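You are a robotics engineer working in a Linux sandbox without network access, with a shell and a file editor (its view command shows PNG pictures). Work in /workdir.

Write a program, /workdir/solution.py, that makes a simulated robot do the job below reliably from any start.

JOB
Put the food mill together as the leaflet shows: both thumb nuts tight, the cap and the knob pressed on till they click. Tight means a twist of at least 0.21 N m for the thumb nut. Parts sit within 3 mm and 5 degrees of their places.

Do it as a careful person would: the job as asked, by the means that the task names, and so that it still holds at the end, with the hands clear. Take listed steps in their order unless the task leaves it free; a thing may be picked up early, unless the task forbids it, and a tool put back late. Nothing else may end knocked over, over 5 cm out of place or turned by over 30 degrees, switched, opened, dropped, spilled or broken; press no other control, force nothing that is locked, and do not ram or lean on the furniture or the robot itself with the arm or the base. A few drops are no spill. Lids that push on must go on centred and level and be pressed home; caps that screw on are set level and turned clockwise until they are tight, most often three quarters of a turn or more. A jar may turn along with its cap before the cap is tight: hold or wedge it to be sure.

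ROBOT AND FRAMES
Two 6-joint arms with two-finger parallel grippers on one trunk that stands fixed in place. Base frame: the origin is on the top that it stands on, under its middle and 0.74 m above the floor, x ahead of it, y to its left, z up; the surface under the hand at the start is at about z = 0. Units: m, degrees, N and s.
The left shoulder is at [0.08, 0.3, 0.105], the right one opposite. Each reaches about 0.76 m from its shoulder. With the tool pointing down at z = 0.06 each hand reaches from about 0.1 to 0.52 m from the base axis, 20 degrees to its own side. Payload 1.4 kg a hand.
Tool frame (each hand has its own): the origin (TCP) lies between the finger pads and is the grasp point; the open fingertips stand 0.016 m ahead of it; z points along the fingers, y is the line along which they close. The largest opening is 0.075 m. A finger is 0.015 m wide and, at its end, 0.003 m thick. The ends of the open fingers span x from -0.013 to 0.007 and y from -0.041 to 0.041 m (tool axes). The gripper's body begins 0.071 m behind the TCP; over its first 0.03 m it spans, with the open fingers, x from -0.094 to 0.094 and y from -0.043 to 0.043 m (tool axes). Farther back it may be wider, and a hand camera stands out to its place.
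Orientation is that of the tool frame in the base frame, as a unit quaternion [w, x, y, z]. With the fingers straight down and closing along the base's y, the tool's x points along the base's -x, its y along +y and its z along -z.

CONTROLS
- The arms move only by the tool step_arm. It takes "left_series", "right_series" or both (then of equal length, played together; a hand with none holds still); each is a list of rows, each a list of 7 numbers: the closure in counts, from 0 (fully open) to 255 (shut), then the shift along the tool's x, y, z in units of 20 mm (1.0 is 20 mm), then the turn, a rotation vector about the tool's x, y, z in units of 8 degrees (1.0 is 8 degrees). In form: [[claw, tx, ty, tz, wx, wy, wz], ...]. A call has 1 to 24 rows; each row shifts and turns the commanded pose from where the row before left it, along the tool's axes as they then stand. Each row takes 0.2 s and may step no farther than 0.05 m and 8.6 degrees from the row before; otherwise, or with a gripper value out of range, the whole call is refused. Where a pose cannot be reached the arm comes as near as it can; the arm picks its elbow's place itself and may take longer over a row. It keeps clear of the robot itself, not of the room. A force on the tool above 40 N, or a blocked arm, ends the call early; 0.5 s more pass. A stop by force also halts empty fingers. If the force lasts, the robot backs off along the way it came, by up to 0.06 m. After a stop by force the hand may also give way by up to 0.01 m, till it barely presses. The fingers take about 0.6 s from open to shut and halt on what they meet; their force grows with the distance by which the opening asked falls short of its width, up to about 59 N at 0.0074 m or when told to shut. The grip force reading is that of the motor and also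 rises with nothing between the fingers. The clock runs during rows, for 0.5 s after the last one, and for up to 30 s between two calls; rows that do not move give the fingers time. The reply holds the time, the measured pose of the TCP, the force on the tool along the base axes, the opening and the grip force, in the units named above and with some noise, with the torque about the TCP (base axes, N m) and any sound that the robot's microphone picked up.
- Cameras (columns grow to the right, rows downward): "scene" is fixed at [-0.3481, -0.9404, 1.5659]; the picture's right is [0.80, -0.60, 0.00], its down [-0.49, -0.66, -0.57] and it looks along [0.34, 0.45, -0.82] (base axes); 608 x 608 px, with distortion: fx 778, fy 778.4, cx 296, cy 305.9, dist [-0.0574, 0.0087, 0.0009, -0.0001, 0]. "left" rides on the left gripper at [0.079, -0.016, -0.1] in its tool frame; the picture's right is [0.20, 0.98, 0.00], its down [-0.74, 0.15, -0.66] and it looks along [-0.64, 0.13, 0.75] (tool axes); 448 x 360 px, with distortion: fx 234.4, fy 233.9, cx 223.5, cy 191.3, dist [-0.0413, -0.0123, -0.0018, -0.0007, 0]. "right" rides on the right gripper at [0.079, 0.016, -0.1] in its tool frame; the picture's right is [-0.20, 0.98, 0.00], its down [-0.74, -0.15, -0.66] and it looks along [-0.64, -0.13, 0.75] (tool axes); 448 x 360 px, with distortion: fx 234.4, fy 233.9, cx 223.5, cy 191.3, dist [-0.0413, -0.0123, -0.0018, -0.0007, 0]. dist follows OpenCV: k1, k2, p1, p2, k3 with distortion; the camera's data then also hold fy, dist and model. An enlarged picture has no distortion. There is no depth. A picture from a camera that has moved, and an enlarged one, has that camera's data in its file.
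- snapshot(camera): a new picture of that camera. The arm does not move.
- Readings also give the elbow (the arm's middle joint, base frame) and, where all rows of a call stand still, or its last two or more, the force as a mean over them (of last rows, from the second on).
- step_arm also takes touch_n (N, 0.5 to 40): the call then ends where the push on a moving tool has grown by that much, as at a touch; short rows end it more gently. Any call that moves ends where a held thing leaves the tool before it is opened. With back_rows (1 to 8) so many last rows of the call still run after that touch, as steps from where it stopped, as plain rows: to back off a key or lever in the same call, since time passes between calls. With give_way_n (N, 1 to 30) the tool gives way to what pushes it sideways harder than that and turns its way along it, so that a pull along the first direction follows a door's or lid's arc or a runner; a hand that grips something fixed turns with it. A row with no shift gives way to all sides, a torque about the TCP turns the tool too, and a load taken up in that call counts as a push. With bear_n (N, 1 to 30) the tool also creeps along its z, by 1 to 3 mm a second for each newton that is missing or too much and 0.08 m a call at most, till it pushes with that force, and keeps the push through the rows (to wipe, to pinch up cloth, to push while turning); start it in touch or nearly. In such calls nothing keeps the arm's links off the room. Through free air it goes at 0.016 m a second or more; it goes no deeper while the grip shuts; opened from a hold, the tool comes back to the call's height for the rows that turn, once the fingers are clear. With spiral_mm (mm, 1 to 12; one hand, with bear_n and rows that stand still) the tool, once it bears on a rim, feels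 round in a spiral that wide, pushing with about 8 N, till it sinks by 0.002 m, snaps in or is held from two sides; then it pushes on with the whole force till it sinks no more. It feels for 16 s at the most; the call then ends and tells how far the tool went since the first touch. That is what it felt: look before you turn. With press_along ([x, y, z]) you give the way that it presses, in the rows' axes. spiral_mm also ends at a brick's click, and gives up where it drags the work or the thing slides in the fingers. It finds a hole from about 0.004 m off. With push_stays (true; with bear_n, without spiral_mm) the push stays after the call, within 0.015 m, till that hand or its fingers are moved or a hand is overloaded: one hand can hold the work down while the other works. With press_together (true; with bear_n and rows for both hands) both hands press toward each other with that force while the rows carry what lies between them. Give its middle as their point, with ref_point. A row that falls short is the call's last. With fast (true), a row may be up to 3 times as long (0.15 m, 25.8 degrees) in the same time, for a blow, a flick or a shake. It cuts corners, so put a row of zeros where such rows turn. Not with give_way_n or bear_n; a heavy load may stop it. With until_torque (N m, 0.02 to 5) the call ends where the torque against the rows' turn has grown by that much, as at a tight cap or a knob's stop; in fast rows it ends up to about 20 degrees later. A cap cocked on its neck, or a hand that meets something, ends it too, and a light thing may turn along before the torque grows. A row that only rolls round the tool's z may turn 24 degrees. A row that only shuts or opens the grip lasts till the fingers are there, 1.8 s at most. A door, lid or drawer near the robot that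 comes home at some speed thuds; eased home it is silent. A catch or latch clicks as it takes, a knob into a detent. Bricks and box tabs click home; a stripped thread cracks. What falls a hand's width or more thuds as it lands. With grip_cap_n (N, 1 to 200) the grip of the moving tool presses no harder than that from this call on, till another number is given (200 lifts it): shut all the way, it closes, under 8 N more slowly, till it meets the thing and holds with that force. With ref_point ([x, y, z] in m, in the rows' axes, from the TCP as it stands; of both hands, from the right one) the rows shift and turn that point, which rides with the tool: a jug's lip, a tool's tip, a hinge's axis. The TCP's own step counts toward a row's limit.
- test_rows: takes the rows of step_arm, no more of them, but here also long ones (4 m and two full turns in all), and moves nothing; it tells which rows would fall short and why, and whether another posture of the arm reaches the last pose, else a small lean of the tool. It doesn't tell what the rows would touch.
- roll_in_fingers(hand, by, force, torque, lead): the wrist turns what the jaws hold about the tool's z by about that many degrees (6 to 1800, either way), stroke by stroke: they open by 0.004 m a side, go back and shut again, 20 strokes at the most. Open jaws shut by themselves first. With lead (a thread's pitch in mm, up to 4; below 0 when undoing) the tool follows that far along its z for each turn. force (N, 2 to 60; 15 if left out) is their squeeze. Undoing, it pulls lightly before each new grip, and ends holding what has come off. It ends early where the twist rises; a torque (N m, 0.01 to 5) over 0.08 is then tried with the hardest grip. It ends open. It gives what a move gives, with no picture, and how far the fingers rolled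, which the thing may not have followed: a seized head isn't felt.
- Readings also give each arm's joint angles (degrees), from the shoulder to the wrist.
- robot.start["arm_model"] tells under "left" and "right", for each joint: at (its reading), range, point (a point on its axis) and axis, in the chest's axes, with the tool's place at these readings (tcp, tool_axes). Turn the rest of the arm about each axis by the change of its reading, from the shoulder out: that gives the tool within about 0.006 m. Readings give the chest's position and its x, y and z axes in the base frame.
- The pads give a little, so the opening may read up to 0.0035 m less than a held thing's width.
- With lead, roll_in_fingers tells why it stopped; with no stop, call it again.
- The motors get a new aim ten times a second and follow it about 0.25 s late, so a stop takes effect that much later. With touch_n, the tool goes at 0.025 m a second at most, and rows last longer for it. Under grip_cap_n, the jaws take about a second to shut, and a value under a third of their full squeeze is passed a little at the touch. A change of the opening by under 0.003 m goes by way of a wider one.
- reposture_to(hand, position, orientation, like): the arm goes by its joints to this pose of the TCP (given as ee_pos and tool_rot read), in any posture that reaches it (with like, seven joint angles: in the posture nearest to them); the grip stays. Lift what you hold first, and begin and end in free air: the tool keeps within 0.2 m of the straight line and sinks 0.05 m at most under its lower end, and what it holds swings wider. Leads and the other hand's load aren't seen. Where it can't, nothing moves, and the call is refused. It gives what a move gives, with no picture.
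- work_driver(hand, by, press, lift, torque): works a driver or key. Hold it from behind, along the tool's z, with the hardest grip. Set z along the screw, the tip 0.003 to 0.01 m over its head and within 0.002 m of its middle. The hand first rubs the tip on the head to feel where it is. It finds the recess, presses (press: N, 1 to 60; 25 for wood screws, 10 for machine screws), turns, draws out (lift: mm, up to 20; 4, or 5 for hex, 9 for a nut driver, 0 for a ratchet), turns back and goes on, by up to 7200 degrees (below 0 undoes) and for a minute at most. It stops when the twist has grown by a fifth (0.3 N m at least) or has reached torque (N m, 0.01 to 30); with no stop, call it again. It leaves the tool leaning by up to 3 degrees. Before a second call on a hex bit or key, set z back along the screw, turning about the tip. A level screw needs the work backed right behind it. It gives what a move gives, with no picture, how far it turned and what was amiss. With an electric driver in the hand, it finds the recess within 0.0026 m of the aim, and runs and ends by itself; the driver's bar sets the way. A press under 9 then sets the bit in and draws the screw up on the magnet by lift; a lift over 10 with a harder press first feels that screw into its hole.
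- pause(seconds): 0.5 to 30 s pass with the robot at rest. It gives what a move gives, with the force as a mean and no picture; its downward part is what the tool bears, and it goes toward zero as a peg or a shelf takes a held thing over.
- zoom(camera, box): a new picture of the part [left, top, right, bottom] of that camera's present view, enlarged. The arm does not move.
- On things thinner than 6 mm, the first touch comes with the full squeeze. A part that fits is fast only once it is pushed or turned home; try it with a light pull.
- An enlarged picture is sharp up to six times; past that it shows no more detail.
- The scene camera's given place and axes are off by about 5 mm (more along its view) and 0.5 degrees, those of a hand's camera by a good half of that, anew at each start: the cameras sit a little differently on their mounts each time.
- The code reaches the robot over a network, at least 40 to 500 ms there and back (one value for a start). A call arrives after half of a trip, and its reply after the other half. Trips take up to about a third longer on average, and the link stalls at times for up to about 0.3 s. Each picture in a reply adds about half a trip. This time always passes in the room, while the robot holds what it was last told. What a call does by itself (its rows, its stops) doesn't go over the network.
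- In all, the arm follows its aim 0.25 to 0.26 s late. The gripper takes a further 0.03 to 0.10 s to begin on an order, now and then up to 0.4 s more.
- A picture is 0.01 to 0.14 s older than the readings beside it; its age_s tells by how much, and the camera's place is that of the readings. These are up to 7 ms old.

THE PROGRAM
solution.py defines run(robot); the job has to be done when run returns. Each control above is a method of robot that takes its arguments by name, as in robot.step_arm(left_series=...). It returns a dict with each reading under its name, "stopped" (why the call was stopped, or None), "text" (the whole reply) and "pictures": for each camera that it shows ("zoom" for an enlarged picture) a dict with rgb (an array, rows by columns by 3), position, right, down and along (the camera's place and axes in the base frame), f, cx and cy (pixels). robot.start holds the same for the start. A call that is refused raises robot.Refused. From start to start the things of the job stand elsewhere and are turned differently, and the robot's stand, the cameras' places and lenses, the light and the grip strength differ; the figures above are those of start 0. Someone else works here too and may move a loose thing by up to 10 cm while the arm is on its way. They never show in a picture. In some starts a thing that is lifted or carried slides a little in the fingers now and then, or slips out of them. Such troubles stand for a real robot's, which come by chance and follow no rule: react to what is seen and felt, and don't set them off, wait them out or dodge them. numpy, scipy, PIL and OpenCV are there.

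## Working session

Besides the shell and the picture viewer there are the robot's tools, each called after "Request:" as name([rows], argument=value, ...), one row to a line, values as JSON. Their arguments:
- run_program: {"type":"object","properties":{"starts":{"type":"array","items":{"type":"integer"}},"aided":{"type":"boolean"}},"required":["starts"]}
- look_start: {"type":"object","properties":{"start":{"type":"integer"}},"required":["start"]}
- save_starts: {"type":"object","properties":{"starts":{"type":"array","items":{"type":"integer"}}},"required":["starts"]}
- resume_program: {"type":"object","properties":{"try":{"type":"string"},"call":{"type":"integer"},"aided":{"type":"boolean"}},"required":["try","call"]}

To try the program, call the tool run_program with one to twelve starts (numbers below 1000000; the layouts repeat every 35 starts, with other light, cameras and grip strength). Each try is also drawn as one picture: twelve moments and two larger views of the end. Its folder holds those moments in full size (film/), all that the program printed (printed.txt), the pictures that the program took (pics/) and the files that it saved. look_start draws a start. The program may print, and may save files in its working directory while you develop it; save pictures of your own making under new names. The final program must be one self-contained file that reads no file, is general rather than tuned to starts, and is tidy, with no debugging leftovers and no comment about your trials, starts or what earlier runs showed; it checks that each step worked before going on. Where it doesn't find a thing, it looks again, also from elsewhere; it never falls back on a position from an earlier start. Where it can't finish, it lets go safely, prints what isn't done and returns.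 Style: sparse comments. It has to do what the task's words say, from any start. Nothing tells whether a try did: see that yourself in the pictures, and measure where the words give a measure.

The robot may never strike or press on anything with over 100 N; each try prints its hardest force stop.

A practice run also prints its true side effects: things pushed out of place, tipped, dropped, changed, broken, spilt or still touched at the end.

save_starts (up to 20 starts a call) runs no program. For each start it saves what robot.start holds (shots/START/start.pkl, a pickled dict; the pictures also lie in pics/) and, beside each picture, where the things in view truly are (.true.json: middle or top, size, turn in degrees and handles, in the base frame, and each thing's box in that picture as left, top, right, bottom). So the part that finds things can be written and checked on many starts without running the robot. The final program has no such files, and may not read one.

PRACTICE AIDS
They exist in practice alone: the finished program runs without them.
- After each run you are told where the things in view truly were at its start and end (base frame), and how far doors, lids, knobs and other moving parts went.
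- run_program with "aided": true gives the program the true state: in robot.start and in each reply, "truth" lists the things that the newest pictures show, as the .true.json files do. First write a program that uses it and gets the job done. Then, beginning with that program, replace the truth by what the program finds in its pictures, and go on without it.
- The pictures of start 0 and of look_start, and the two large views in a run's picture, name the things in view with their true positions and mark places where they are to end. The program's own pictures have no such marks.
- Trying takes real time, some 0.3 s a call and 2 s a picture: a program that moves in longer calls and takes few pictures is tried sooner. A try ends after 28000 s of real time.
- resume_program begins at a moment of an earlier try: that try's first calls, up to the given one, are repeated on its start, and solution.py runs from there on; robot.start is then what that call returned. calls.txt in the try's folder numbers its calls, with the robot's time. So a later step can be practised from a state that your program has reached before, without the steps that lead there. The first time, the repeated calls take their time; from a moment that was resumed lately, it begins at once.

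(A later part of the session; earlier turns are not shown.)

```bash
cd /workdir; cat src/90_job.py
```

```text
# ---------------------------------------------------------------- the job

class Seat:
    """Where a part goes (mm): its place on the host, how far it slides on, how high over the seat it is clear of all."""

    def __init__(self, job, kind, host, x, z, travel, clear, sight):
        self.job, self.kind, self.host_kind, self.place = job, kind, host, shift([x * MM, 0, z * MM])
        self.travel, self.clear, self.sight = travel * MM, clear * MM, sight * MM
        self.turns = {'hopper': HALVES, 'bridge': HALVES, 'paddle': QUARTERS, 'crank': QUARTERS}.get(kind, ROUND)
        self.lean = 2 if kind == 'nut' else 8                                           # degrees, while it enters
        self.wobble = (9 if kind in ('nut', 'crank') else 4.5) * DEG                    # till it is fastened
        self.wiggle = {'hopper': 1.2, 'bridge': 1.2, 'crank': 22}.get(kind, 0) * DEG    # helps it on
        xs = [-ROD_X, ROD_X] if kind in ('hopper', 'bridge') else [0]
        self.mouths = np.array([[x, 0, 56 * (kind == 'hopper')] for x in xs]) * MM

    def host(self):
        return next(b for b in [self.job.foot] + self.job.mounted if b.kind == self.host_kind)

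    def frame(self):
        return self.host().T @ self.place

    def marks(self, T):
        """Where to look at the part in this pose."""
        return move(T, self.mouths + (len(self.mouths) == 1) * SHAPES[self.kind].middle / 2)

    def costs(self):
        """The crank is best set along the bridge, which then bears it when the knob is pressed on."""
        return 15.0 * (self.kind == 'crank') * abs(each(self.frame(), self.turns)[:, :3, 0] @ self.job.foot.T[:3, 1])


# In the leaflet's order. The knob goes before the cap, which the crank could lever off while the knob is pressed on.
STEPS = [('tube', 'foot', -ROD_X, 28.5, 124.7, 140, 55), ('tube', 'foot', ROD_X, 28.5, 124.7, 140, 55),
         ('bowl', 'foot', 0, 29.2, 9, 31, 125), ('hopper', 'foot', 0, 68.7, 28.5, 45, 55),
         ('sieve', 'hopper', 0, 3, 12, 70, 95), ('paddle', 'sieve', 0, 3, 20.5, 68, 95),
         ('bush', 'paddle', 0, 25.3, 62, 74, 55), ('bridge', 'foot', 0, 127.2, 26, 46, 55),
         ('nut', 'foot', -ROD_X, 137.4, 15.8, 31, 45), ('nut', 'foot', ROD_X, 137.4, 15.8, 31, 45),
         ('crank', 'paddle', 0, 65, 22.4, 35, 75), ('knob', 'crank', 62.4, 10.9, 20, 33, 50),
         ('cap', 'paddle', 0, 76, 11.4, 26, 45)]
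NUT_PLAY = 8 * MM       # a nut drops freely to this height over its seat; there the thread begins


class Job(Hands):
    home = None         # where the scene camera last saw the foot

    def stack(self):
        return [self.foot] + self.mounted

    def find_stack(self):
        """Fits the stack to the scene camera's picture, in case it has been pushed or moved."""
        stack, others = self.stack(), self.standing() + [self.held(arm) for arm in self.loads]
        self.home = self.foot.T if self.home is None else self.home
        carry(stack, self.home @ inv(self.foot.T))
        view, fits = self.zoom(None, self.foot.middle, 0.24), []
        for widely in (False, True) if view and Outline(view, self.foot, others).share > 0.25 else ():
            if widely:
                poses, shifts = self.home @ turn(2, degrees(-60, 61, 2.5)), lattice(0.12, 3 * MM)
                score = votes(view, FOOT, poses, shifts, 3 * MM, view.mask(view.obstacles(())))
                m, k = np.unravel_index(score.argmax(), score.shape)
                carry(stack, shift(shifts[k]) @ poses[m] @ inv(self.foot.T))
            level = loose(stack, self.foot.middle, [3, 3, 0.01], [0.01, 0.01, 2])
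            fits.append((agreement(align([(view, b) for b in stack], [level], (5, 3, 1.5), others)) - 0.15 * widely, self.foot.T))
            if fits[-1][0] > 0.55:
                break
        fit, T = max(fits + [(0.4, self.home)], key=lambda found: found[0])
        log('stack', [round(f, 2) for f, _ in fits], (T - self.home)[:2, 3] / MM, rotvec(T @ inv(self.home))[2] / DEG)  # DEV
        if norm((T - self.home)[:3, 3]) > 5 * MM:
            carry(stack, self.home @ inv(self.foot.T))
            self.unseen = np.where(self.shadow(stack), self.floor, self.unseen)
        carry(stack, T @ inv(self.foot.T))
        self.home = T

    def watch(self, arm, seat, scatter=0.0):
        """Brings this arm's camera to where it has the seat in view, from another side than the working hand's."""
        worker, marks = self.other(arm), seat.marks(seat.frame() @ rise(seat.travel))
        point = marks.mean(0) + UP * max(0.12 - marks[0, 2], 0) * (seat.kind != 'bowl')
        space = Space(stamp(self.heights(), [self.held(a) for a in self.loads]), arm, worker)
        q, cameras = self.outlooks(arm, space, point, 0.24, 0.62, 0.13)
        rays, own = cameras[:, :3, 3] - point, (worker.tool() @ worker.lens)[:3, 3] - point
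        slope = 45 if seat.kind in ('sieve', 'paddle', 'bowl') else 68
        costs = (4 * norm(rays, axis=1) + 2 * abs(angle(rays, UP) - slope * DEG) - np.sin(angle(rays, own))
                 + 40 * np.maximum(0.07 - space.from_robot(q), 0) + 0.4 * travel_time(arm, q)
                 + scatter * (angle(rays, (arm.tool() @ arm.lens)[:3, 3] - point) < 20 * DEG))
        order = np.argsort(costs)[:30]
        blocked = [1 - np.mean([self.open_to(cameras[k], mark, 0.015, arm) for mark in marks]) for k in order]
        any(self.go(arm, q[k], space) for k in order[np.argsort(costs[order] + 3 * np.array(blocked))][:4])

    def measure(self, arm, part, seat):
        """Fits part and stack, as this arm has them, to enlarged pictures from all cameras. Gives how well the part fits."""
        stack, marks, others = self.stack(), seat.marks(part.T), self.standing([part]) + [part]
        own, *foreign = [list(filter(None, [self.zoom(eye, mark, seat.sight) for mark in marks]))
                         for eye in (arm, self.other(arm), None)]
        own += [self.snap(arm)] if not own or part.mesh.radius > 0.06 else []
        foreign = list(filter(None, foreign))
        views, holding, before = sum(foreign, own), arm in self.loads, part.T
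        carry(stack + [part] * (not holding), best_step(stack, own, others, lattice(7 * MM, 0.75 * MM), MM))
        for group in foreign:
            carry(group, self.foot.T @ inv(self.home))
            shifts = lattice((6 if group[0].arm else 3) * MM, 0.75 * MM) @ group[0].T[:3, :3].T
            step = best_step(stack, group, others, shifts, MM)
            carry(group, inv(step))
        if holding:
            freedoms = [self.find_in_hand(arm, part, views, others)]
        else:
            carry([part], best_step([part], views, others, lattice(7 * MM, MM, np.arange(-3, 13) * MM), 1.3 * MM))
            self.find_spin(part, views, others)
            freedoms = [loose([part], part.T[:3, 3], 2, 2)]
        freedoms += [loose(group, group[0].T[:3, 3], 1.5, 0.3) for group in foreign]
        freedoms.append(loose(stack, np.mean(marks, 0), [2, 2, 1], [0.15, 0.15, 1]))
        if seat.host() is not self.foot:
            if seat.kind in ('crank', 'knob'):
                self.find_spin(seat.host(), views, others)
            freedoms.append(loose([seat.host()], seat.host().T[:3, 3], [0.5, 0.5, 0.3], [1, 1, 6]))
        outlines = align([(v, b) for v in views for b in stack + [part]], freedoms, (3, 1.8, 1), others, count=150)
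        fit, backdrop = (agreement([o for o in outlines if (o.body is part) == wanted]) for wanted in (True, False))
        log('measure', part.kind, [len(g) for g in [own] + foreign], float(fit), float(backdrop), 'moved', (part.T - before)[:3, 3] / MM, rotvec(inv(arm.tool()) @ part.T @ inv(before) @ arm.tool()) / DEG, 'st', np.round((self.foot.T - self.home)[:3, 3] / MM, 1))  # DEV
        keep_fit(views, stack + [part], others, 'measure')  # DEV
        if holding:
            if backdrop < 0.3 or fit < 0.22:
                raise Trouble(f'the {part.kind} or the mill is not where it should be')
            self.loads[arm].T = inv(arm.tool()) @ part.T
        return fit

    def course(self, arm, seat, twist, heights, nudges=np.eye(4)):
        """The postures in which the held part is at these heights over its seat."""
        poses = seat.frame() @ rise(np.atleast_1d(heights)) @ nudges @ twist
        hinges = poses[:, :3, 0] if seat.kind == 'bridge' else None
        q, _ = arm.lean(poses @ inv(self.loads[arm].T), move(poses, seat.mouths.mean(0)), 25, hinges)
        if np.isnan(q).any():
            raise Trouble(f'the seat of the {seat.kind} is out of reach')
        return q

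    def offset(self, seat, part):
        """How far the part's holes are beside their axes at most, and how high they are over the seat."""
        P = move(inv(seat.frame()) @ part.T, seat.mouths)
        return min(norm((P - seat.mouths * way)[:, :2], axis=1).max() for way in (1, -1)), (P - seat.mouths)[:, 2]

    def height(self, arm, seat):
        return self.offset(seat, self.held(arm))[1].max()

    def slide(self, arm, seat, twist, height, pace=0.15):
        now = self.offset(seat, self.held(arm))[1].mean()
        arm.glide(self.course(arm, seat, twist, np.linspace(now, height, int(abs(now - height) / (4 * MM)) + 2)[1:]), pace)
        return self.height(arm, seat)

    def hover(self, arm, seat, twist):
        self.find_stack()
        if not self.go(arm, self.course(arm, seat, twist, seat.clear)[0]):
            raise Trouble(f'there is no free way to the seat of the {seat.kind}')
        self.watch(self.other(arm), seat)
        self.measure(arm, self.held(arm), seat)
        self.slide(arm, seat, twist, seat.travel + 4 * MM, 0.25)
        checkpoint(self, 'hover_' + seat.kind, arm, seat, twist)  # DEV

    def line_up(self, arm, seat, twist):
        """Brings the held part just over its guide."""
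        for attempt in range(3):
            self.measure(arm, self.held(arm), seat)
            beside, heights = self.offset(seat, self.held(arm))
            tool = arm.tool(self.course(arm, seat, twist, seat.travel + 3 * MM)[0])
            error = arm.settle(tool, move(self.loads[arm].T, seat.mouths), 0.6 * MM, 2.5 * MM, 4)
            log('line up', beside / MM, (heights - seat.travel) / MM, 'settled', error / MM)  # DEV
            if beside < 4 * MM and error < 1.5 * MM:
                return

    def rub(self, arm, seat, twist, height, reach):
        """Bears lightly on the held part and draws it to and fro across its guide; gives its height."""
        phase = np.linspace(0, 1, 24)
        across = turn(2, np.pi * (phase + 2 * rng.random()))[:, :3, 0] * reach * np.sin(7 * np.pi * phase)[:, None]
        nudges = shift(across) @ turn(2, seat.wiggle * np.sin(4 * np.pi * phase))
        arm.trace(self.course(arm, seat, twist, height - 5 * MM, nudges))
        log('rubbed', height / MM, self.height(arm, seat) / MM, self.offset(seat, self.held(arm))[0] / MM, arm.force)  # DEV
        return self.height(arm, seat)

    def descend(self, arm, seat, twist, bottom):
        """Slides the held part down its guide and rubs it free where it catches; gives the height that it gets to."""
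        height, rubs = seat.travel, 0
        while rubs < (3 if height > bottom + 4.5 * MM else 1):
            goal = max(height - max(8 * MM, 0.8 * (seat.travel - height)), bottom - 4 * MM)
            height = self.slide(arm, seat, twist, goal, 0.08 if height > seat.travel - 4 * MM else 0.15)
            log('slid', goal / MM, height / MM, self.offset(seat, self.held(arm))[0] / MM, arm.force)  # DEV
            if height > max(goal + 4.5 * MM, bottom + 2 * MM):
                caught, height = height, self.rub(arm, seat, twist, height, (4 + 1.5 * rubs) * MM)
                rubs = 0 if height < caught - 2.5 * MM else rubs + 1
            if height < bottom + 2 * MM:
                break
        return height

    def lower(self, arm, seat, twist, bottom=0.0):
        for attempt in range(3):
            self.line_up(arm, seat, twist)
            height = self.descend(arm, seat, twist, bottom)
            if height > bottom + 3 * MM or seat.kind == 'nut':
                self.measure(arm, self.held(arm), seat)
                height = self.height(arm, seat)
                log('reached', height / MM)  # DEV
            if height < bottom + 3.5 * MM:
                return
            self.slide(arm, seat, twist, seat.travel + 4 * MM, 0.2)
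            self.watch(self.other(arm), seat, 2)
        raise Trouble(f'the {seat.kind} does not go down onto its seat')

    def clicked(self):
        return bool(self.sounds) and self.sounds[-1] != 'pop'

    def press_on(self, arm, seat, twist):
        self.sounds.clear()
        self.lower(arm, seat, twist, seat.travel - 8 * MM)
        for depth in np.arange(5, 36, 6) * MM:
            if not self.clicked():
                height = self.slide(arm, seat, twist, -depth, 0.12)
                log('pressed', depth / MM, height / MM, arm.force)  # DEV
        arm.relax()
        if not self.clicked():
            raise Trouble(f'the {seat.kind} does not click home')

    def seated(self, arm, seat, part, bottom=0.0):
        """Looks, if in doubt also from another side, whether the part is down on its seat."""
        for attempt in range(2):
            if attempt:
                self.watch(self.other(arm), seat, 2)
            fit = self.measure(arm, part, seat)
            beside, heights = self.offset(seat, part)
            tilt = angle(part.T[:3, 2], self.foot.T[:3, 2])
            log('seated?', seat.kind, float(fit), beside / MM, heights / MM, float(tilt / DEG))  # DEV
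            if fit > 0.3 and beside < 4 * MM and abs(heights - bottom).max() < 3 * MM + bottom / 4 and tilt < seat.wobble:
                return True
        return False

    def insert(self, arm, seat, twist):
        """Sets the held part on its seat and lets go of it. Gives the part if it is well seated."""
        self.hover(arm, seat, twist)
        pressed, bottom = seat.kind in ('cap', 'knob'), NUT_PLAY * (seat.kind == 'nut')
        if pressed:
            self.press_on(arm, seat, twist)
        else:
            self.lower(arm, seat, twist, bottom)
        part = self.let_go(arm)
        if not (self.clicked() if pressed else self.seated(arm, seat, part, bottom)):
            raise Trouble(f'the {seat.kind} is not well seated')
        if len(GRIPS[part.kind].turns) > 4:
            part.T = part.T @ turn(2, np.arctan2(*(self.foot.T[:3, 0] @ part.T[:3, 1::-1])))
        self.mounted.append(part)
        return part

    def drop_load(self, arm, seat):
        """Notes where a part that left the fingers is likely to be, and draws the hand away."""
        part = self.held(arm)
        del self.loads[arm]
        arm.grip(GRIPS[part.kind].opening)
        self.lift(arm, self.clearance(part))
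        beside, heights = self.offset(seat, part)
        ground = self.floor.ravel()[cells(part.middle)]
        carry([part], rise(-heights.mean() if beside < 0.01 else ground - move(part.T, part.mesh.points)[:, 2].min()))
        self.parts.append(part)

    def recover(self, seat, twist, keep):
        """Draws the hands away from the mill. A part that is still held is kept or laid aside."""
        for arm in list(self.loads):
            try:
                if not self.grasps(arm, self.loads[arm].kind):
                    raise Slip
                beside, heights = self.offset(seat, self.held(arm))
                if twist is not None and beside < 0.015 and heights.min() < seat.clear - 3 * MM:
                    self.slide(arm, seat, twist, seat.clear, 0.2)
                self.park(self.other(arm))
                if keep:
                    self.park(arm)
                else:
                    self.lay_aside(arm)
            except Slip:
                self.drop_load(arm, seat)

    def mount(self, seat):
        """Fetches a part and sets it on its seat, by way of a rest if it has to be gripped anew."""
        part, twist, troubles, upset, fresh = None, None, 0, False, True
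        for attempt in range(14):
            try:
                if upset:
                    self.recover(seat, twist, fresh and twist is not None)
                upset, fresh = False, not self.loads
                if fresh:
                    twist = None
                    part = self.locate(seat.kind, lambda b: norm(b.middle - seat.frame()[:3, 3]) - self.on_stack(b))
                    if part is None:
                        break
                    arm, part.T, grasp, goal, final = self.plan(part, seat, troubles / 2)
                    self.pick(arm, part, grasp)
                    if not final:
                        self.put_down(arm, goal)
                        continue
                    twist = goal
                return self.insert(arm, seat, twist)
            except Trouble as trouble:
                log('TROUBLE', trouble)  # DEV
                upset, troubles = True, troubles + 1
        self.recover(seat, twist, False)
        raise Trouble(f'the {seat.kind} ' + ('could not be put on' if part else 'is not to be found'))

    def stroke(self, arm, seat, nut):
        """The longest run of postures in which this hand turns clockwise about the nut."""
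        space, runs = Space(self.heights([nut]), arm, self.other(arm), self.other(arm).parked), [(0, np.zeros((0, 6)))]
        for pitch in (0, -6, 6, -12, -18):
            grasp = rise(0.012) @ DOWN @ turn(1, pitch * DEG) @ rise(-0.011)
            q = arm.solve(seat.frame() @ turn(2, degrees(360, -361, -7.5)) @ grasp)
            ok = arm.leeway(q) > 3
            ok[ok] = space.clear(q[ok], 2 * MM, 0.05, under=0) & (space.from_robot(q[ok]) > 0.015)
            runs += [(b - a - abs(pitch) / 2, q[a:b]) for a, b in np.flatnonzero(np.diff(np.r_[0, ok, 0])).reshape(-1, 2)]
        return max(runs, key=lambda run: run[0])[1]

    def grip_nut(self, arm, path, at, force):
        """Opens, goes back to this posture of the stroke and grips."""
        arm.grip(0.05)
        arm.anchor()
        now = abs(path - arm.q).max(1).argmin()
        if now != at:
            arm.glide(path[np.linspace(now, at, abs(now - at) + 1).astype(int)[1:]], 2.7, fast=True)
        arm.settle(arm.tool(path[at]), sideways=1.5 * MM, height=2 * MM, tries=1 + (force > 20))
        arm.grip(0, grip_cap_n=force)
        if not self.grasps(arm, 'nut'):
            raise Trouble('the fingers missed the nut')

    def tighten(self, arm, seat, path):
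        """Turns on in small steps with a hard grip, till the wrist's lag and its torque both show a firm twist."""
        self.grip_nut(arm, path, len(path) // 3, 200)
        start, axis = arm.tool(), seat.frame()
        for turned in degrees(3, 31, 2.5):
            arm.trace(np.array([arm.solve(spin(-turned * axis[:3, 2], axis[:3, 3]) @ start)] * 3))
            lag = abs(arm.aim - arm.reading)[5]
            log('tighten', turned / DEG, lag / DEG, arm.moment[2], true('nut'))  # DEV
            if lag > 3.2 * DEG and arm.moment[2] > 0.42 or lag > 4.8 * DEG:
                arm.relax()
                return True
        return False

    def screw_down(self, seat, nut):
        """Runs the nut down stroke by stroke and tightens it."""
        for attempt in range(4):
            self.find_stack()
            arm = max(self.arms, key=lambda a: len(self.stroke(a, seat, nut)) - 10 * norm((a.base - nut.middle)[:2]))
            try:
                path, tight = self.stroke(arm, seat, nut), False
                if len(path) < 6:
                    raise Trouble('no hand can turn the nut')
                self.park(self.other(arm))
                arm.grip(0.05)
                self.approach(arm, arm.tool(path[len(path) // 2]), 'nut')
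                self.measure(arm, nut, seat)
                path = max(self.stroke(arm, seat, nut), path[:6], key=len)
                log('stroke', arm.name, len(path))  # DEV
                self.follow(arm, arm.tool(path[len(path) // 2]) @ rise(-np.linspace(0.035, 0, 5)))
                for _ in range(420 // len(path)):
                    self.grip_nut(arm, path, 0, 15)
                    reply = arm.glide(path[1:], 2.7, fast=True, until_torque=0.15)
                    log('turned', np.round((inv(seat.frame()) @ arm.tool())[:3, 3] / MM, 1), arm.moment[2], true('nut'))  # DEV
                    tight = reply['stopped'] and self.tighten(arm, seat, path)
                    if tight:
                        break
            except Trouble as trouble:
                log('TROUBLE', trouble)  # DEV
            arm.grip(0.05, grip_cap_n=200)
            self.back_off(arm)
            if tight:
                carry([nut], seat.frame() @ rise(MM) @ inv(nut.T))
                if self.seated(arm, seat, nut):
                    return
        raise Trouble('a thumb nut is not tight')

    def assemble(self):
        self.get_bearings()
        log('parts', *[f'{b.kind}{b.middle}' for b in self.parts])  # DEV
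        for step in STEPS:
            self.do(Seat(self, *step))

    def do(self, seat):
        checkpoint(self, f'step{len(self.mounted)}')  # DEV
        log('=== step', len(self.mounted), seat.kind)  # DEV
        part = self.mount(seat)
        if seat.kind == 'nut':
            self.screw_down(seat, part)
        log('TRUE', true(seat.kind))  # DEV

    def stand_clear(self):
        """Lays down whatever is held and draws both arms back."""
        for arm in self.arms:
            for action in ([self.lay_aside] if arm in self.loads else []) + [self.park]:
                try:
                    action(arm)
                except Trouble as trouble:
                    print(f'While standing clear: {trouble}.')


def run(robot):
    robot = Tape(robot)  # DEV
    job = Job(robot)
    try:
        job.assemble()
    except (Trouble, robot.Refused) as trouble:
        left = [step[0] for step in STEPS[len(job.mounted):]]
        print(f'Not done: {trouble}. Parts still to be put on: {", ".join(left) or "none"}.')
        log('GAVE UP', trouble)  # DEV
    except Exception:  # DEV
        import traceback; log(traceback.format_exc()); print('FAILED')  # DEV
    else:
        print('The food mill is put together.')
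    job.stand_clear()
    log('END')  # DEV
```

```bash
cd /workdir; cat src/40_arm.py src/50_space.py
```

```text
# ---------------------------------------------------------------- arms

LOW = np.array([-148, -88, 2, -88, -88, -118]) * DEG
HIGH = np.array([148, 118, 175, 88, 88, 118]) * DEG
BAND = np.array([0.3, 0.45, 0.5, 0.5, 0.4, 0.4]) * DEG      # by how much friction makes the joints trail
DOWN = turn(1, np.pi)
ZEROED = np.array([0, 25, 76, 79, 0, 0]) * DEG              # the posture in which the read position is about right
DOUBT = np.r_[np.array([0.7, 0.9, 1.1, 2, 2, 2.7]) * DEG, [3.5 * MM] * 3]
OPENING = 0.075
# Links as rods (mm): the frame that carries one, its ends, its radius.
LIMBS = [(0, (0, 0, -100), (0, 0, -50), 33), (0, (21, -1, -2), (21, 1, -2), 43), (1, (0, 0, 30), (0, 0, 264), 38),
         (2, (0, 0, 0), (45, 0, 50), 48), (2, (45, 0, 55), (245, 0, 60), 34), (3, (48, 0, -74), (-8, 0, -74), 36),
         (3, (0, 0, 0), (0, 0, -40), 38)]
MAST = [((0, 0, -20), (0, 0, 15), 48), ((0, 0, 15), (-5, 0, 65), 38), ((0, 0, 50), (-135, 0, 520), 22)]
LINKS = [Mesh(*[rod(a, b, r, ends=r / 2) for frame, a, b, r in LIMBS if frame == k]) for k in range(4)]


def to_segment(P, a, b):
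    t = np.clip(((P - a) * (b - a)).sum(-1) / ((b - a) ** 2).sum(-1), 0, 1)
    return norm(P - a - t[..., None] * (b - a), axis=-1)


class Arm:
    """One arm. q are its true joint angles: the readings plus the calibrated offsets."""

    def __init__(self, robot, name, report):
        self.robot, self.name, self.report = robot, name, report
        self.side = 1 if name == 'left' else -1
        start = robot.start
        joints = start['arm_model'][name]['point']
        self.base = np.round(np.add(start['chest position'], [*joints[0][:2], joints[1][2]]), 3)
        self.errors, self.offset, self.drift = np.zeros(9), np.zeros(6), np.zeros(3)
        self.claw, self.hands, self.parked = 0, {}, np.array([self.side * 25, -38, 112, 80, 0, 0]) * DEG
        self.read(start)
        self.aim, self.adrift = self.reading.copy(), True
        self.given_lens = inv(self.chain(self.reading)[-1]) @ camera_pose(start['pictures'][name])
        self.lens = self.given_lens.copy()

    def chain(self, q):
        """The frames of column, upper arm, forearm, wrist and tool."""
        column = shift(self.base + self.drift) @ turn(2, q[..., 0])
        upper = column @ shift([0.02, 0, 0]) @ turn(1, q[..., 1])
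        fore = upper @ rise(0.264) @ turn(1, q[..., 2] - np.pi / 2)
        wrist = fore @ shift([0.245, 0, 0.06]) @ turn(1, q[..., 3] - np.pi / 2)
        tool = wrist @ rise(-0.074) @ turn(0, -q[..., 4]) @ turn(2, -q[..., 5]) @ shift([-0.044, 0, -0.1663]) @ DOWN
        return column, upper, fore, wrist, tool

    def tool(self, q=None):
        return self.chain(self.q if q is None else q)[-1]

    def solve(self, T):
        """Joint angles for tool poses; NaN where out of reach."""
        x, y, z = np.moveaxis(move(T, [-0.044, 0, -0.1663]) - self.base - self.drift, -1, 0)
        swing = np.arctan2(y, x)
        M = turn(2, -swing) @ T @ DOWN
        pitch = np.arctan2(M[..., 0, 2], M[..., 2, 2])
        u, v, fore = np.hypot(x, y) - 0.02 + 0.074 * np.sin(pitch), z + 0.074 * np.cos(pitch), np.hypot(0.245, 0.06)
        cosine = (u * u + v * v - 0.264 ** 2 - fore ** 2) / (2 * 0.264 * fore)
        bend = np.arccos(np.where(abs(cosine) < 1, cosine, np.nan))
        shoulder = np.arctan2(u, v) - np.arctan2(fore * np.sin(bend), 0.264 + fore * np.cos(bend))
        elbow = bend + np.arctan2(0.06, 0.245)
        return np.stack([swing, shoulder, elbow, pitch + np.pi - shoulder - elbow,
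                         np.arcsin(np.clip(M[..., 1, 2], -1, 1)), np.arctan2(-M[..., 1, 0], M[..., 1, 1])], -1)

    def leeway(self, q):
        """Degrees to the nearest joint limit. The wrist has to stay ahead of the column, too."""
        q = q - self.offset
        upper, fore, wrist = np.moveaxis(np.cumsum(q[..., 1:4], -1), -1, 0)
        ahead = 0.264 * np.sin(upper) + 0.245 * np.sin(fore) - 0.06 * np.cos(fore) + 0.074 * np.sin(wrist)
        return np.nan_to_num(np.minimum(np.minimum(q - LOW, HIGH - q).min(-1), 4 * (ahead - 0.02)) / DEG, nan=-90)

    def lean(self, T, pivots, most, hinges=None):
        """Joint angles for tool poses that lean outward about the pivots as little as they must, and that lean."""
        axes = np.cross(unit((T[:, :3, 3] - self.base) * [1, 1, 0]), UP)
        if hinges is not None:
            axes = hinges * np.where((hinges * axes).sum(1) < 0, -1, 1)[:, None]
        q, leans, k = np.full((len(T), 6), np.nan), np.full(len(T), np.inf), np.arange(len(T))
        for lean in np.arange(0, most + 0.1, 2 if len(T) > 60 else 0.5):
            if len(k):
                R = Rotation.from_rotvec(lean * DEG * axes[k]).as_matrix()
                found = self.solve(shift(pivots[k]) @ pose(R, 0 * pivots[k]) @ shift(-pivots[k]) @ T[k])
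                good = self.leeway(found) > 0.8
                q[k[good]], leans[k[good]], k = found[good], lean, k[~good]
        return q, leans

    def sway(self, q):
        """The twist that each of the arm's errors gives the tool."""
        nudges = 1e-5 * np.eye(6)
        steps = self.tool(q + nudges) @ inv(self.tool(q))
        back = (self.tool(ZEROED + nudges) - self.tool(ZEROED))[:, :3, 3]
        return np.c_[np.c_[steps[:, :3, 3] - back, rotvec(steps)].T / 1e-5, np.eye(6, 3)]

    def correct(self, errors):
        """errors: the joints' offsets, and the tool's shift in the zeroed posture."""
        self.errors, self.offset = errors, errors[:6]
        self.drift = errors[6:] - (self.tool(ZEROED + self.offset) - self.tool(ZEROED))[:3, 3]

    def hand(self, width=None):
        mm = int(round((self.width if width is None else width) / MM))
        if mm not in self.hands:
            self.hands[mm] = gripper(mm, self.side)
        return self.hands[mm]

    def bodies(self):
        return [Body(mesh, T) for mesh, T in zip(LINKS + [self.hand()], self.chain(self.q))]

    def limbs(self, q):
        frames = self.chain(q)
        return [(move(frames[k], np.multiply(a, MM)), move(frames[k], np.multiply(b, MM)), r * MM) for k, a, b, r in LIMBS]

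    def pedestal(self):
        """The rod around the arm's foot plate that the robot's own guard keeps the hands out of."""
        return (*(self.base + self.drift + np.array([[5, -74, -62], [5, 74, -62]]) * MM), 33 * MM)

    def balls(self, q):
        """Spheres that cover the hand: centres and radii."""
        half = np.array([[-4, 54, -64, 16], [-73, 39, -67, 36], [-4, 42, -27, 17], [0, 37, 10, 12]])
        spots = np.vstack([[80, -20 * self.side, -109, 21], [40, -10 * self.side, -112, 12], [-40, 0, -117, 38],
                           [-44, 0, -166, 40], half, half * [1, -1, 1, 1]]) * MM
        return move(self.tool(q), spots[:, :3]), spots[:, 3]

    @property
    def q(self):
        return self.reading + self.offset

    def read(self, reply):
        name, sign = self.name, -self.side
        j = reply[name + '_joint angles']
        q = np.array([sign * j[0], j[1], j[3], j[4], sign * (j[5] - 90), sign * j[6]]) * DEG
        self.reading = self.solve(pose(self.chain(q)[-1][:3, :3], reply[name + '_ee_pos'] + self.drift))
        if not abs(self.reading - q).max() < DEG:
            self.reading = q
        self.width = max(reply[name + '_gripper_width'], 0.0)
        self.force, self.moment = np.array(reply[name + '_ft_force']), np.array(reply[name + '_moment'])

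    def call(self, control, **args):
        reply = getattr(self.robot, control)(**args)
        self.report(reply)
        return reply

    def series(self, aims):
        poses = self.chain(np.vstack([self.aim, aims]))[-1]
        steps = inv(poses[:-1]) @ poses[1:]
        rows = np.c_[steps[:, :3, 3] / 0.02, rotvec(steps) / (8 * DEG)].tolist()
        return {self.name + '_series': [[self.claw, *row] for row in rows]}

    def allows(self, path):
        """Whether the robot's own guard lets the arm through these postures."""
        try:
            return 'short' not in self.robot.test_rows(**self.series(path - self.offset))['text']
        except self.robot.Refused:
            return True

    def send(self, aims, **options):
        """Plays joint aims (as read) as rows."""
        for first in range(0, len(aims), 24):
            reply = self.call('step_arm', **self.series(aims[first:first + 24]), **options)
            self.aim = aims[first:first + 24][-1]
            if reply['stopped'] or 'out of reach' in reply['text']:
                self.aim, self.adrift = self.reading.copy(), True
                break
        if 'left the tool' in (reply['stopped'] or ''):
            raise Slip(f'the {self.name} hand lost what it held')
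        return reply

    def trace(self, path, **options):
        """One row for each of these joint angles, leading each joint by its friction."""
        last, lead, aims = self.reading, self.aim - self.reading, []
        for q in path - self.offset:
            lead = np.clip(lead + 2.0 * (q - last), np.minimum(lead, -BAND), np.maximum(lead, BAND))
            lead = lead if len(path) < 3 else (lead + np.clip(lead, -BAND, BAND)) / 2
            aims.append(np.clip(q + lead, LOW + 0.2 * DEG, HIGH - 0.2 * DEG))
            last = q
        return self.send(np.array(aims), **options)

    def glide(self, path, pace=1.0, **options):
        """Goes smoothly from where the arm is through these joint angles."""
        corners = np.vstack([self.q, path])
        at = np.linspace(0, len(corners) - 1, 8 * len(corners) + 40)
        dense = np.transpose([np.interp(at, range(len(corners)), joint) for joint in corners.T])
        poses = self.tool(dense)
        effort = np.max([norm(np.diff(poses[:, :3, 3], axis=0), axis=1) / 0.04, abs(np.diff(dense, axis=0)).max(1) / (7 * DEG),
                         norm(rotvec(inv(poses[:-1]) @ poses[1:]), axis=1) / (6.8 * DEG)], axis=0)
        done = np.r_[0, np.cumsum(effort + 1e-9)]
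        count = int(np.ceil(done[-1] / pace))
        strides = np.r_[0.2, 0.55, np.ones(count - 1), 0.6, 0.3, 0.1] if count > 1 else np.ones(2)
        marks = np.cumsum(strides) / strides.sum() * done[-1]
        return self.trace(np.transpose([np.interp(marks, done, joint) for joint in dense.T]), **options)

    def straight(self, T, pace=0.3, **options):
        path = self.solve(between(self.tool(), T, np.linspace(0, 1, 9)[1:]))
        if np.isnan(path).any():
            raise Trouble('a pose is out of reach')
        return self.glide(path, pace, **options)

    def settle(self, T, points=((0, 0, 0),), sideways=0.8 * MM, height=1.5 * MM, tries=6):
        """Corrects till these points of the tool are as near to their places as asked."""
        for attempt in range(tries + 1):
            off = move(T, points) - move(self.tool(), points)
            error = norm(off[:, :2], axis=1).max()
            if attempt == tries or error < sideways * (1 + 0.12 * attempt) and abs(off[:, 2]).max() < height:
                return error
            self.straight(T)

    def relax(self):
        """In touch: takes the push off."""
        for _ in range(2):
            if (abs(self.aim - self.reading) > 1.5 * BAND).any():
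                self.send(np.linspace(self.aim, self.reading, 4)[1:])

    def anchor(self):
        """In free air: makes the robot's commanded pose known again."""
        if self.adrift:
            q, sign = np.clip(self.reading, LOW + DEG, HIGH - DEG), -self.side
            T, j = self.chain(q)[-1], q / DEG
            self.call('reposture_to', hand=self.name, position=(T[:3, 3] - self.drift).tolist(),
                      orientation=np.roll(Rotation.from_matrix(T[:3, :3]).as_quat(), 1).tolist(),
                      like=[sign * j[0], j[1], 0.0, j[2], j[3], sign * j[4] + 90, sign * j[5]])
            self.aim, self.adrift = q, False

    def grip(self, width, **options):
        self.claw = int(round(255 * (1 - np.clip(width / OPENING, 0, 1))))
        return self.send(np.array([self.aim] * 2), **options)


# ---------------------------------------------------------------- free space

CELL, CORNER, GRID = 2 * MM, np.array([-0.4, -1.0]), (600, 1000)
FROM_CELL = np.array([[0, CELL, CORNER[0]], [CELL, 0, CORNER[1]], [0, 0, 1]])     # (column, row) to (x, y)
GROWTHS = np.array([0, 2, 4, 6, 10, 14, 20]) * MM


def cells(P):
    i = np.clip(((P[..., 0] - CORNER[0]) / CELL + 0.5).astype(np.int32), 0, GRID[0] - 1)
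    return i * GRID[1] + np.clip(((P[..., 1] - CORNER[1]) / CELL + 0.5).astype(np.int32), 0, GRID[1] - 1)


def places():
    return CORNER + CELL * np.moveaxis(np.indices(GRID), 0, -1)


def stamp(heights, bodies):
    heights = heights.astype(np.float32)
    for body in bodies:
        P = move(body.T, body.mesh.dots(1.5 * MM))
        np.maximum.at(heights.ravel(), cells(P), P[:, 2].astype(np.float32))
    return cv2.morphologyEx(heights, cv2.MORPH_CLOSE, np.ones((3, 3)))


class Space:
    """What an arm has to keep clear of: a height map of the room, and the robot itself."""

    def __init__(self, heights, arm, other, posture=None):
        self.arm, self.heights, posture = arm, heights, other.q if posture is None else posture
        self.rods = [(a, b, r + 0.025) for a, b, r in other.limbs(posture)]
        self.rods += [(c, c + MM * UP, r + 0.025) for c, r in zip(*other.balls(posture))]
        self.rods += [(np.multiply(a, MM), np.multiply(b, MM), max(r, 42) * MM) for a, b, r in MAST]
        self.rods.append(other.pedestal())
        layers, grown = [], np.round(heights * 1e4).astype(np.int16)
        for k in range(round(GROWTHS[-1] / CELL) + 1):
            if np.isclose(k * CELL, GROWTHS).any():
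                layers.append(grown.ravel())
            grown = cv2.dilate(grown, cv2.getStructuringElement(cv2.MORPH_CROSS if k % 2 else cv2.MORPH_RECT, (3, 3)))
        self.layers = np.concatenate(layers)

    def over(self, T, dots, margin):
        """Per pose: the least height of the dots over all that lies within the margin of them."""
        layer = np.searchsorted(GROWTHS, np.broadcast_to(margin, len(T)) + 1e-6) - 1
        out, dots = np.zeros(len(T)), np.c_[dots, np.ones(len(dots))].T.astype(np.float32)
        for k in range(0, len(T), 200):
            P = np.swapaxes(T[k:k + 200, :3].astype(np.float32) @ dots, 1, 2)
            below = self.layers[cells(P) + (layer[k:k + 200] * self.heights.size)[:, None]]
            out[k:k + 200] = (P[..., 2] - below * np.float32(1e-4)).min(1)
        return out

    def from_robot(self, q, load=()):
        """Per posture: how far hand, forearm and load stay from the rest of the robot."""
        arm, as_read = self.arm, q - self.arm.offset
        P, radii = arm.balls(as_read)
        gaps = [(to_segment(P, a[..., None, :], b[..., None, :]) - radii - r).min(1)
                for a, b, r in arm.limbs(as_read)[:3] + [arm.pedestal()]]
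        limbs, P = arm.limbs(q), arm.balls(q)[0]
        if len(load):
            dots = move(arm.tool(q), load)
            gaps += [(to_segment(dots, a[:, None], b[:, None]) - r - 0.005).min(1) for a, b, r in limbs[:3]]
            P, radii = np.hstack([P, dots]), np.r_[radii, np.full(len(load), 0.01)]
        links = [(a + t * (b - a), r) for a, b, r in limbs[2:] for t in (0.25, 0.6, 1)]
        P, radii = np.hstack([P, np.stack([c for c, _ in links], 1)]), np.r_[radii, [r for _, r in links]]
        gaps += [(to_segment(P, a, b) - radii - r).min(1) - 0.01 for a, b, r in self.rods]
        return np.min(gaps, axis=0)

    def clear(self, q, margin, width=None, load=None, under=None, shyness=0.0):
        """Which postures keep the margin (sideways; under: downward). load: a body posed in the tool's frame."""
        arm = self.arm
        margin = np.broadcast_to(margin, len(q))
        under = margin if under is None else np.broadcast_to(under, len(q))
        ok = arm.leeway(q) > 0.3
        tests = [(4, arm.hand(width).dots(9 * MM)), (3, LINKS[3].dots(20 * MM))]
        if load is not None:
            tests.append((4, move(load.T, load.mesh.dots(7 * MM))))
        for frame, dots in tests:
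            k = np.flatnonzero(ok)
            ok[k] = self.over(arm.chain(q[k])[frame], dots, margin[k]) > under[k]
        k = np.flatnonzero(ok)
        ok[k] = self.from_robot(q[k], () if load is None else move(load.T, load.mesh.dots(40 * MM))) > np.minimum(shyness, 2 * margin[k])
        return ok

    def sees(self, eyes, point, spare):
        """Which eyes have a free line to within this distance of the point."""
        ways = eyes - point
        reach = np.linspace(spare, norm(ways, axis=1), 60).T
        P = point + unit(ways)[:, None] * reach[..., None]
        return (P[..., 2] > self.layers[cells(P) + 2 * self.heights.size] * 1e-4).all(1)

    def route(self, goal, load=None, shyness=0.0):
        """Joint angles to pass through on a free way to the goal, or None."""
        arm, start = self.arm, self.arm.q
        ends = arm.balls(np.array([start, goal]))[0]

        def free(a, b):
            q = np.linspace(a, b, int(abs(b - a).max() / (1.5 * DEG)) + 3)[1:-1]
            away = norm(arm.balls(q)[0][:, None] - ends, axis=-1).max(-1).min(-1)
            q, away = q[away > 0.012], away[away > 0.012]
            margin = np.minimum(0.22 * away, 0.02)
            return all(self.clear(q[k], margin[k], load=load, under=0.7 * margin[k] - 2 * MM, shyness=shyness).all()
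                       for k in (slice(2, None, 5), slice(None)))

        def length(*stops):
            return norm(np.diff([start, *stops, goal], axis=0) * [1, 1, 1, 0.6, 0.6, 0.4], axis=1).sum()

        if free(start, goal):
            return [goal]
        tools = arm.tool(np.array([start, goal]))
        tools = np.vstack([each(rise(np.array([0.03, 0.06, 0.1])), tools), tools @ rise(-0.05)])
        raised = arm.lean(tools, tools[:, :3, 3], 40)[0]
        vias, outs, ins, tried = raised[~np.isnan(raised).any(1)], [], [], set()
        if not self.clear(start[None], 0.0, load=load)[0]:
            outs = [via for via in raised[::2] if self.clear(via[None], 0.004, load=load)[0]][:1]
        for scatter in (0.25, 0.5, 1, 1, 1.6, 1.6, 0):
            for via in sorted(vias[self.clear(vias, 0.01, load=load)], key=length)[:24]:
                out, into = free(start, via), free(via, goal)
                if out and into:
                    return [via, goal]
                outs, ins = outs + [via] * out, ins + [via] * into
            pairs = {(i, j) for i in range(len(outs)) for j in range(len(ins))} - tried
            for i, j in sorted(pairs, key=lambda pair: length(outs[pair[0]], ins[pair[1]]))[:30]:
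                if free(outs[i], ins[j]):
                    return [outs[i], ins[j], goal]
                tried.add((i, j))
            vias = start + rng.choice([0, 0, 0.25, 0.5, 0.75, 1, 1], (70, 1)) * (goal - start)
            vias += scatter * DEG * rng.normal([0, -14, -14, 0, 0, 0], [10, 16, 14, 16, 10, 20], vias.shape)
            vias = np.clip(vias, LOW + arm.offset + 2 * DEG, HIGH + arm.offset - 2 * DEG)
        return None


def postures(arm, count=90000):
    """Random postures to look from, with the camera's pose for each."""
    q = rng.uniform([-125, -60, 50, -25, -35, -108], [125, 50, 150, 60, 35, 108], (count, 6)) * DEG
    q[:, 3] = np.pi - q[:, 1] - q[:, 2] - q[:, 3]
    q = q[arm.leeway(q) > 5]
    tools = arm.tool(q)
    keep = (tools[:, 2, 3] > 0.05) & (tools[:, 2, 3] < 0.36)
    return q[keep], (tools[keep] @ arm.lens).astype(np.float32)
```

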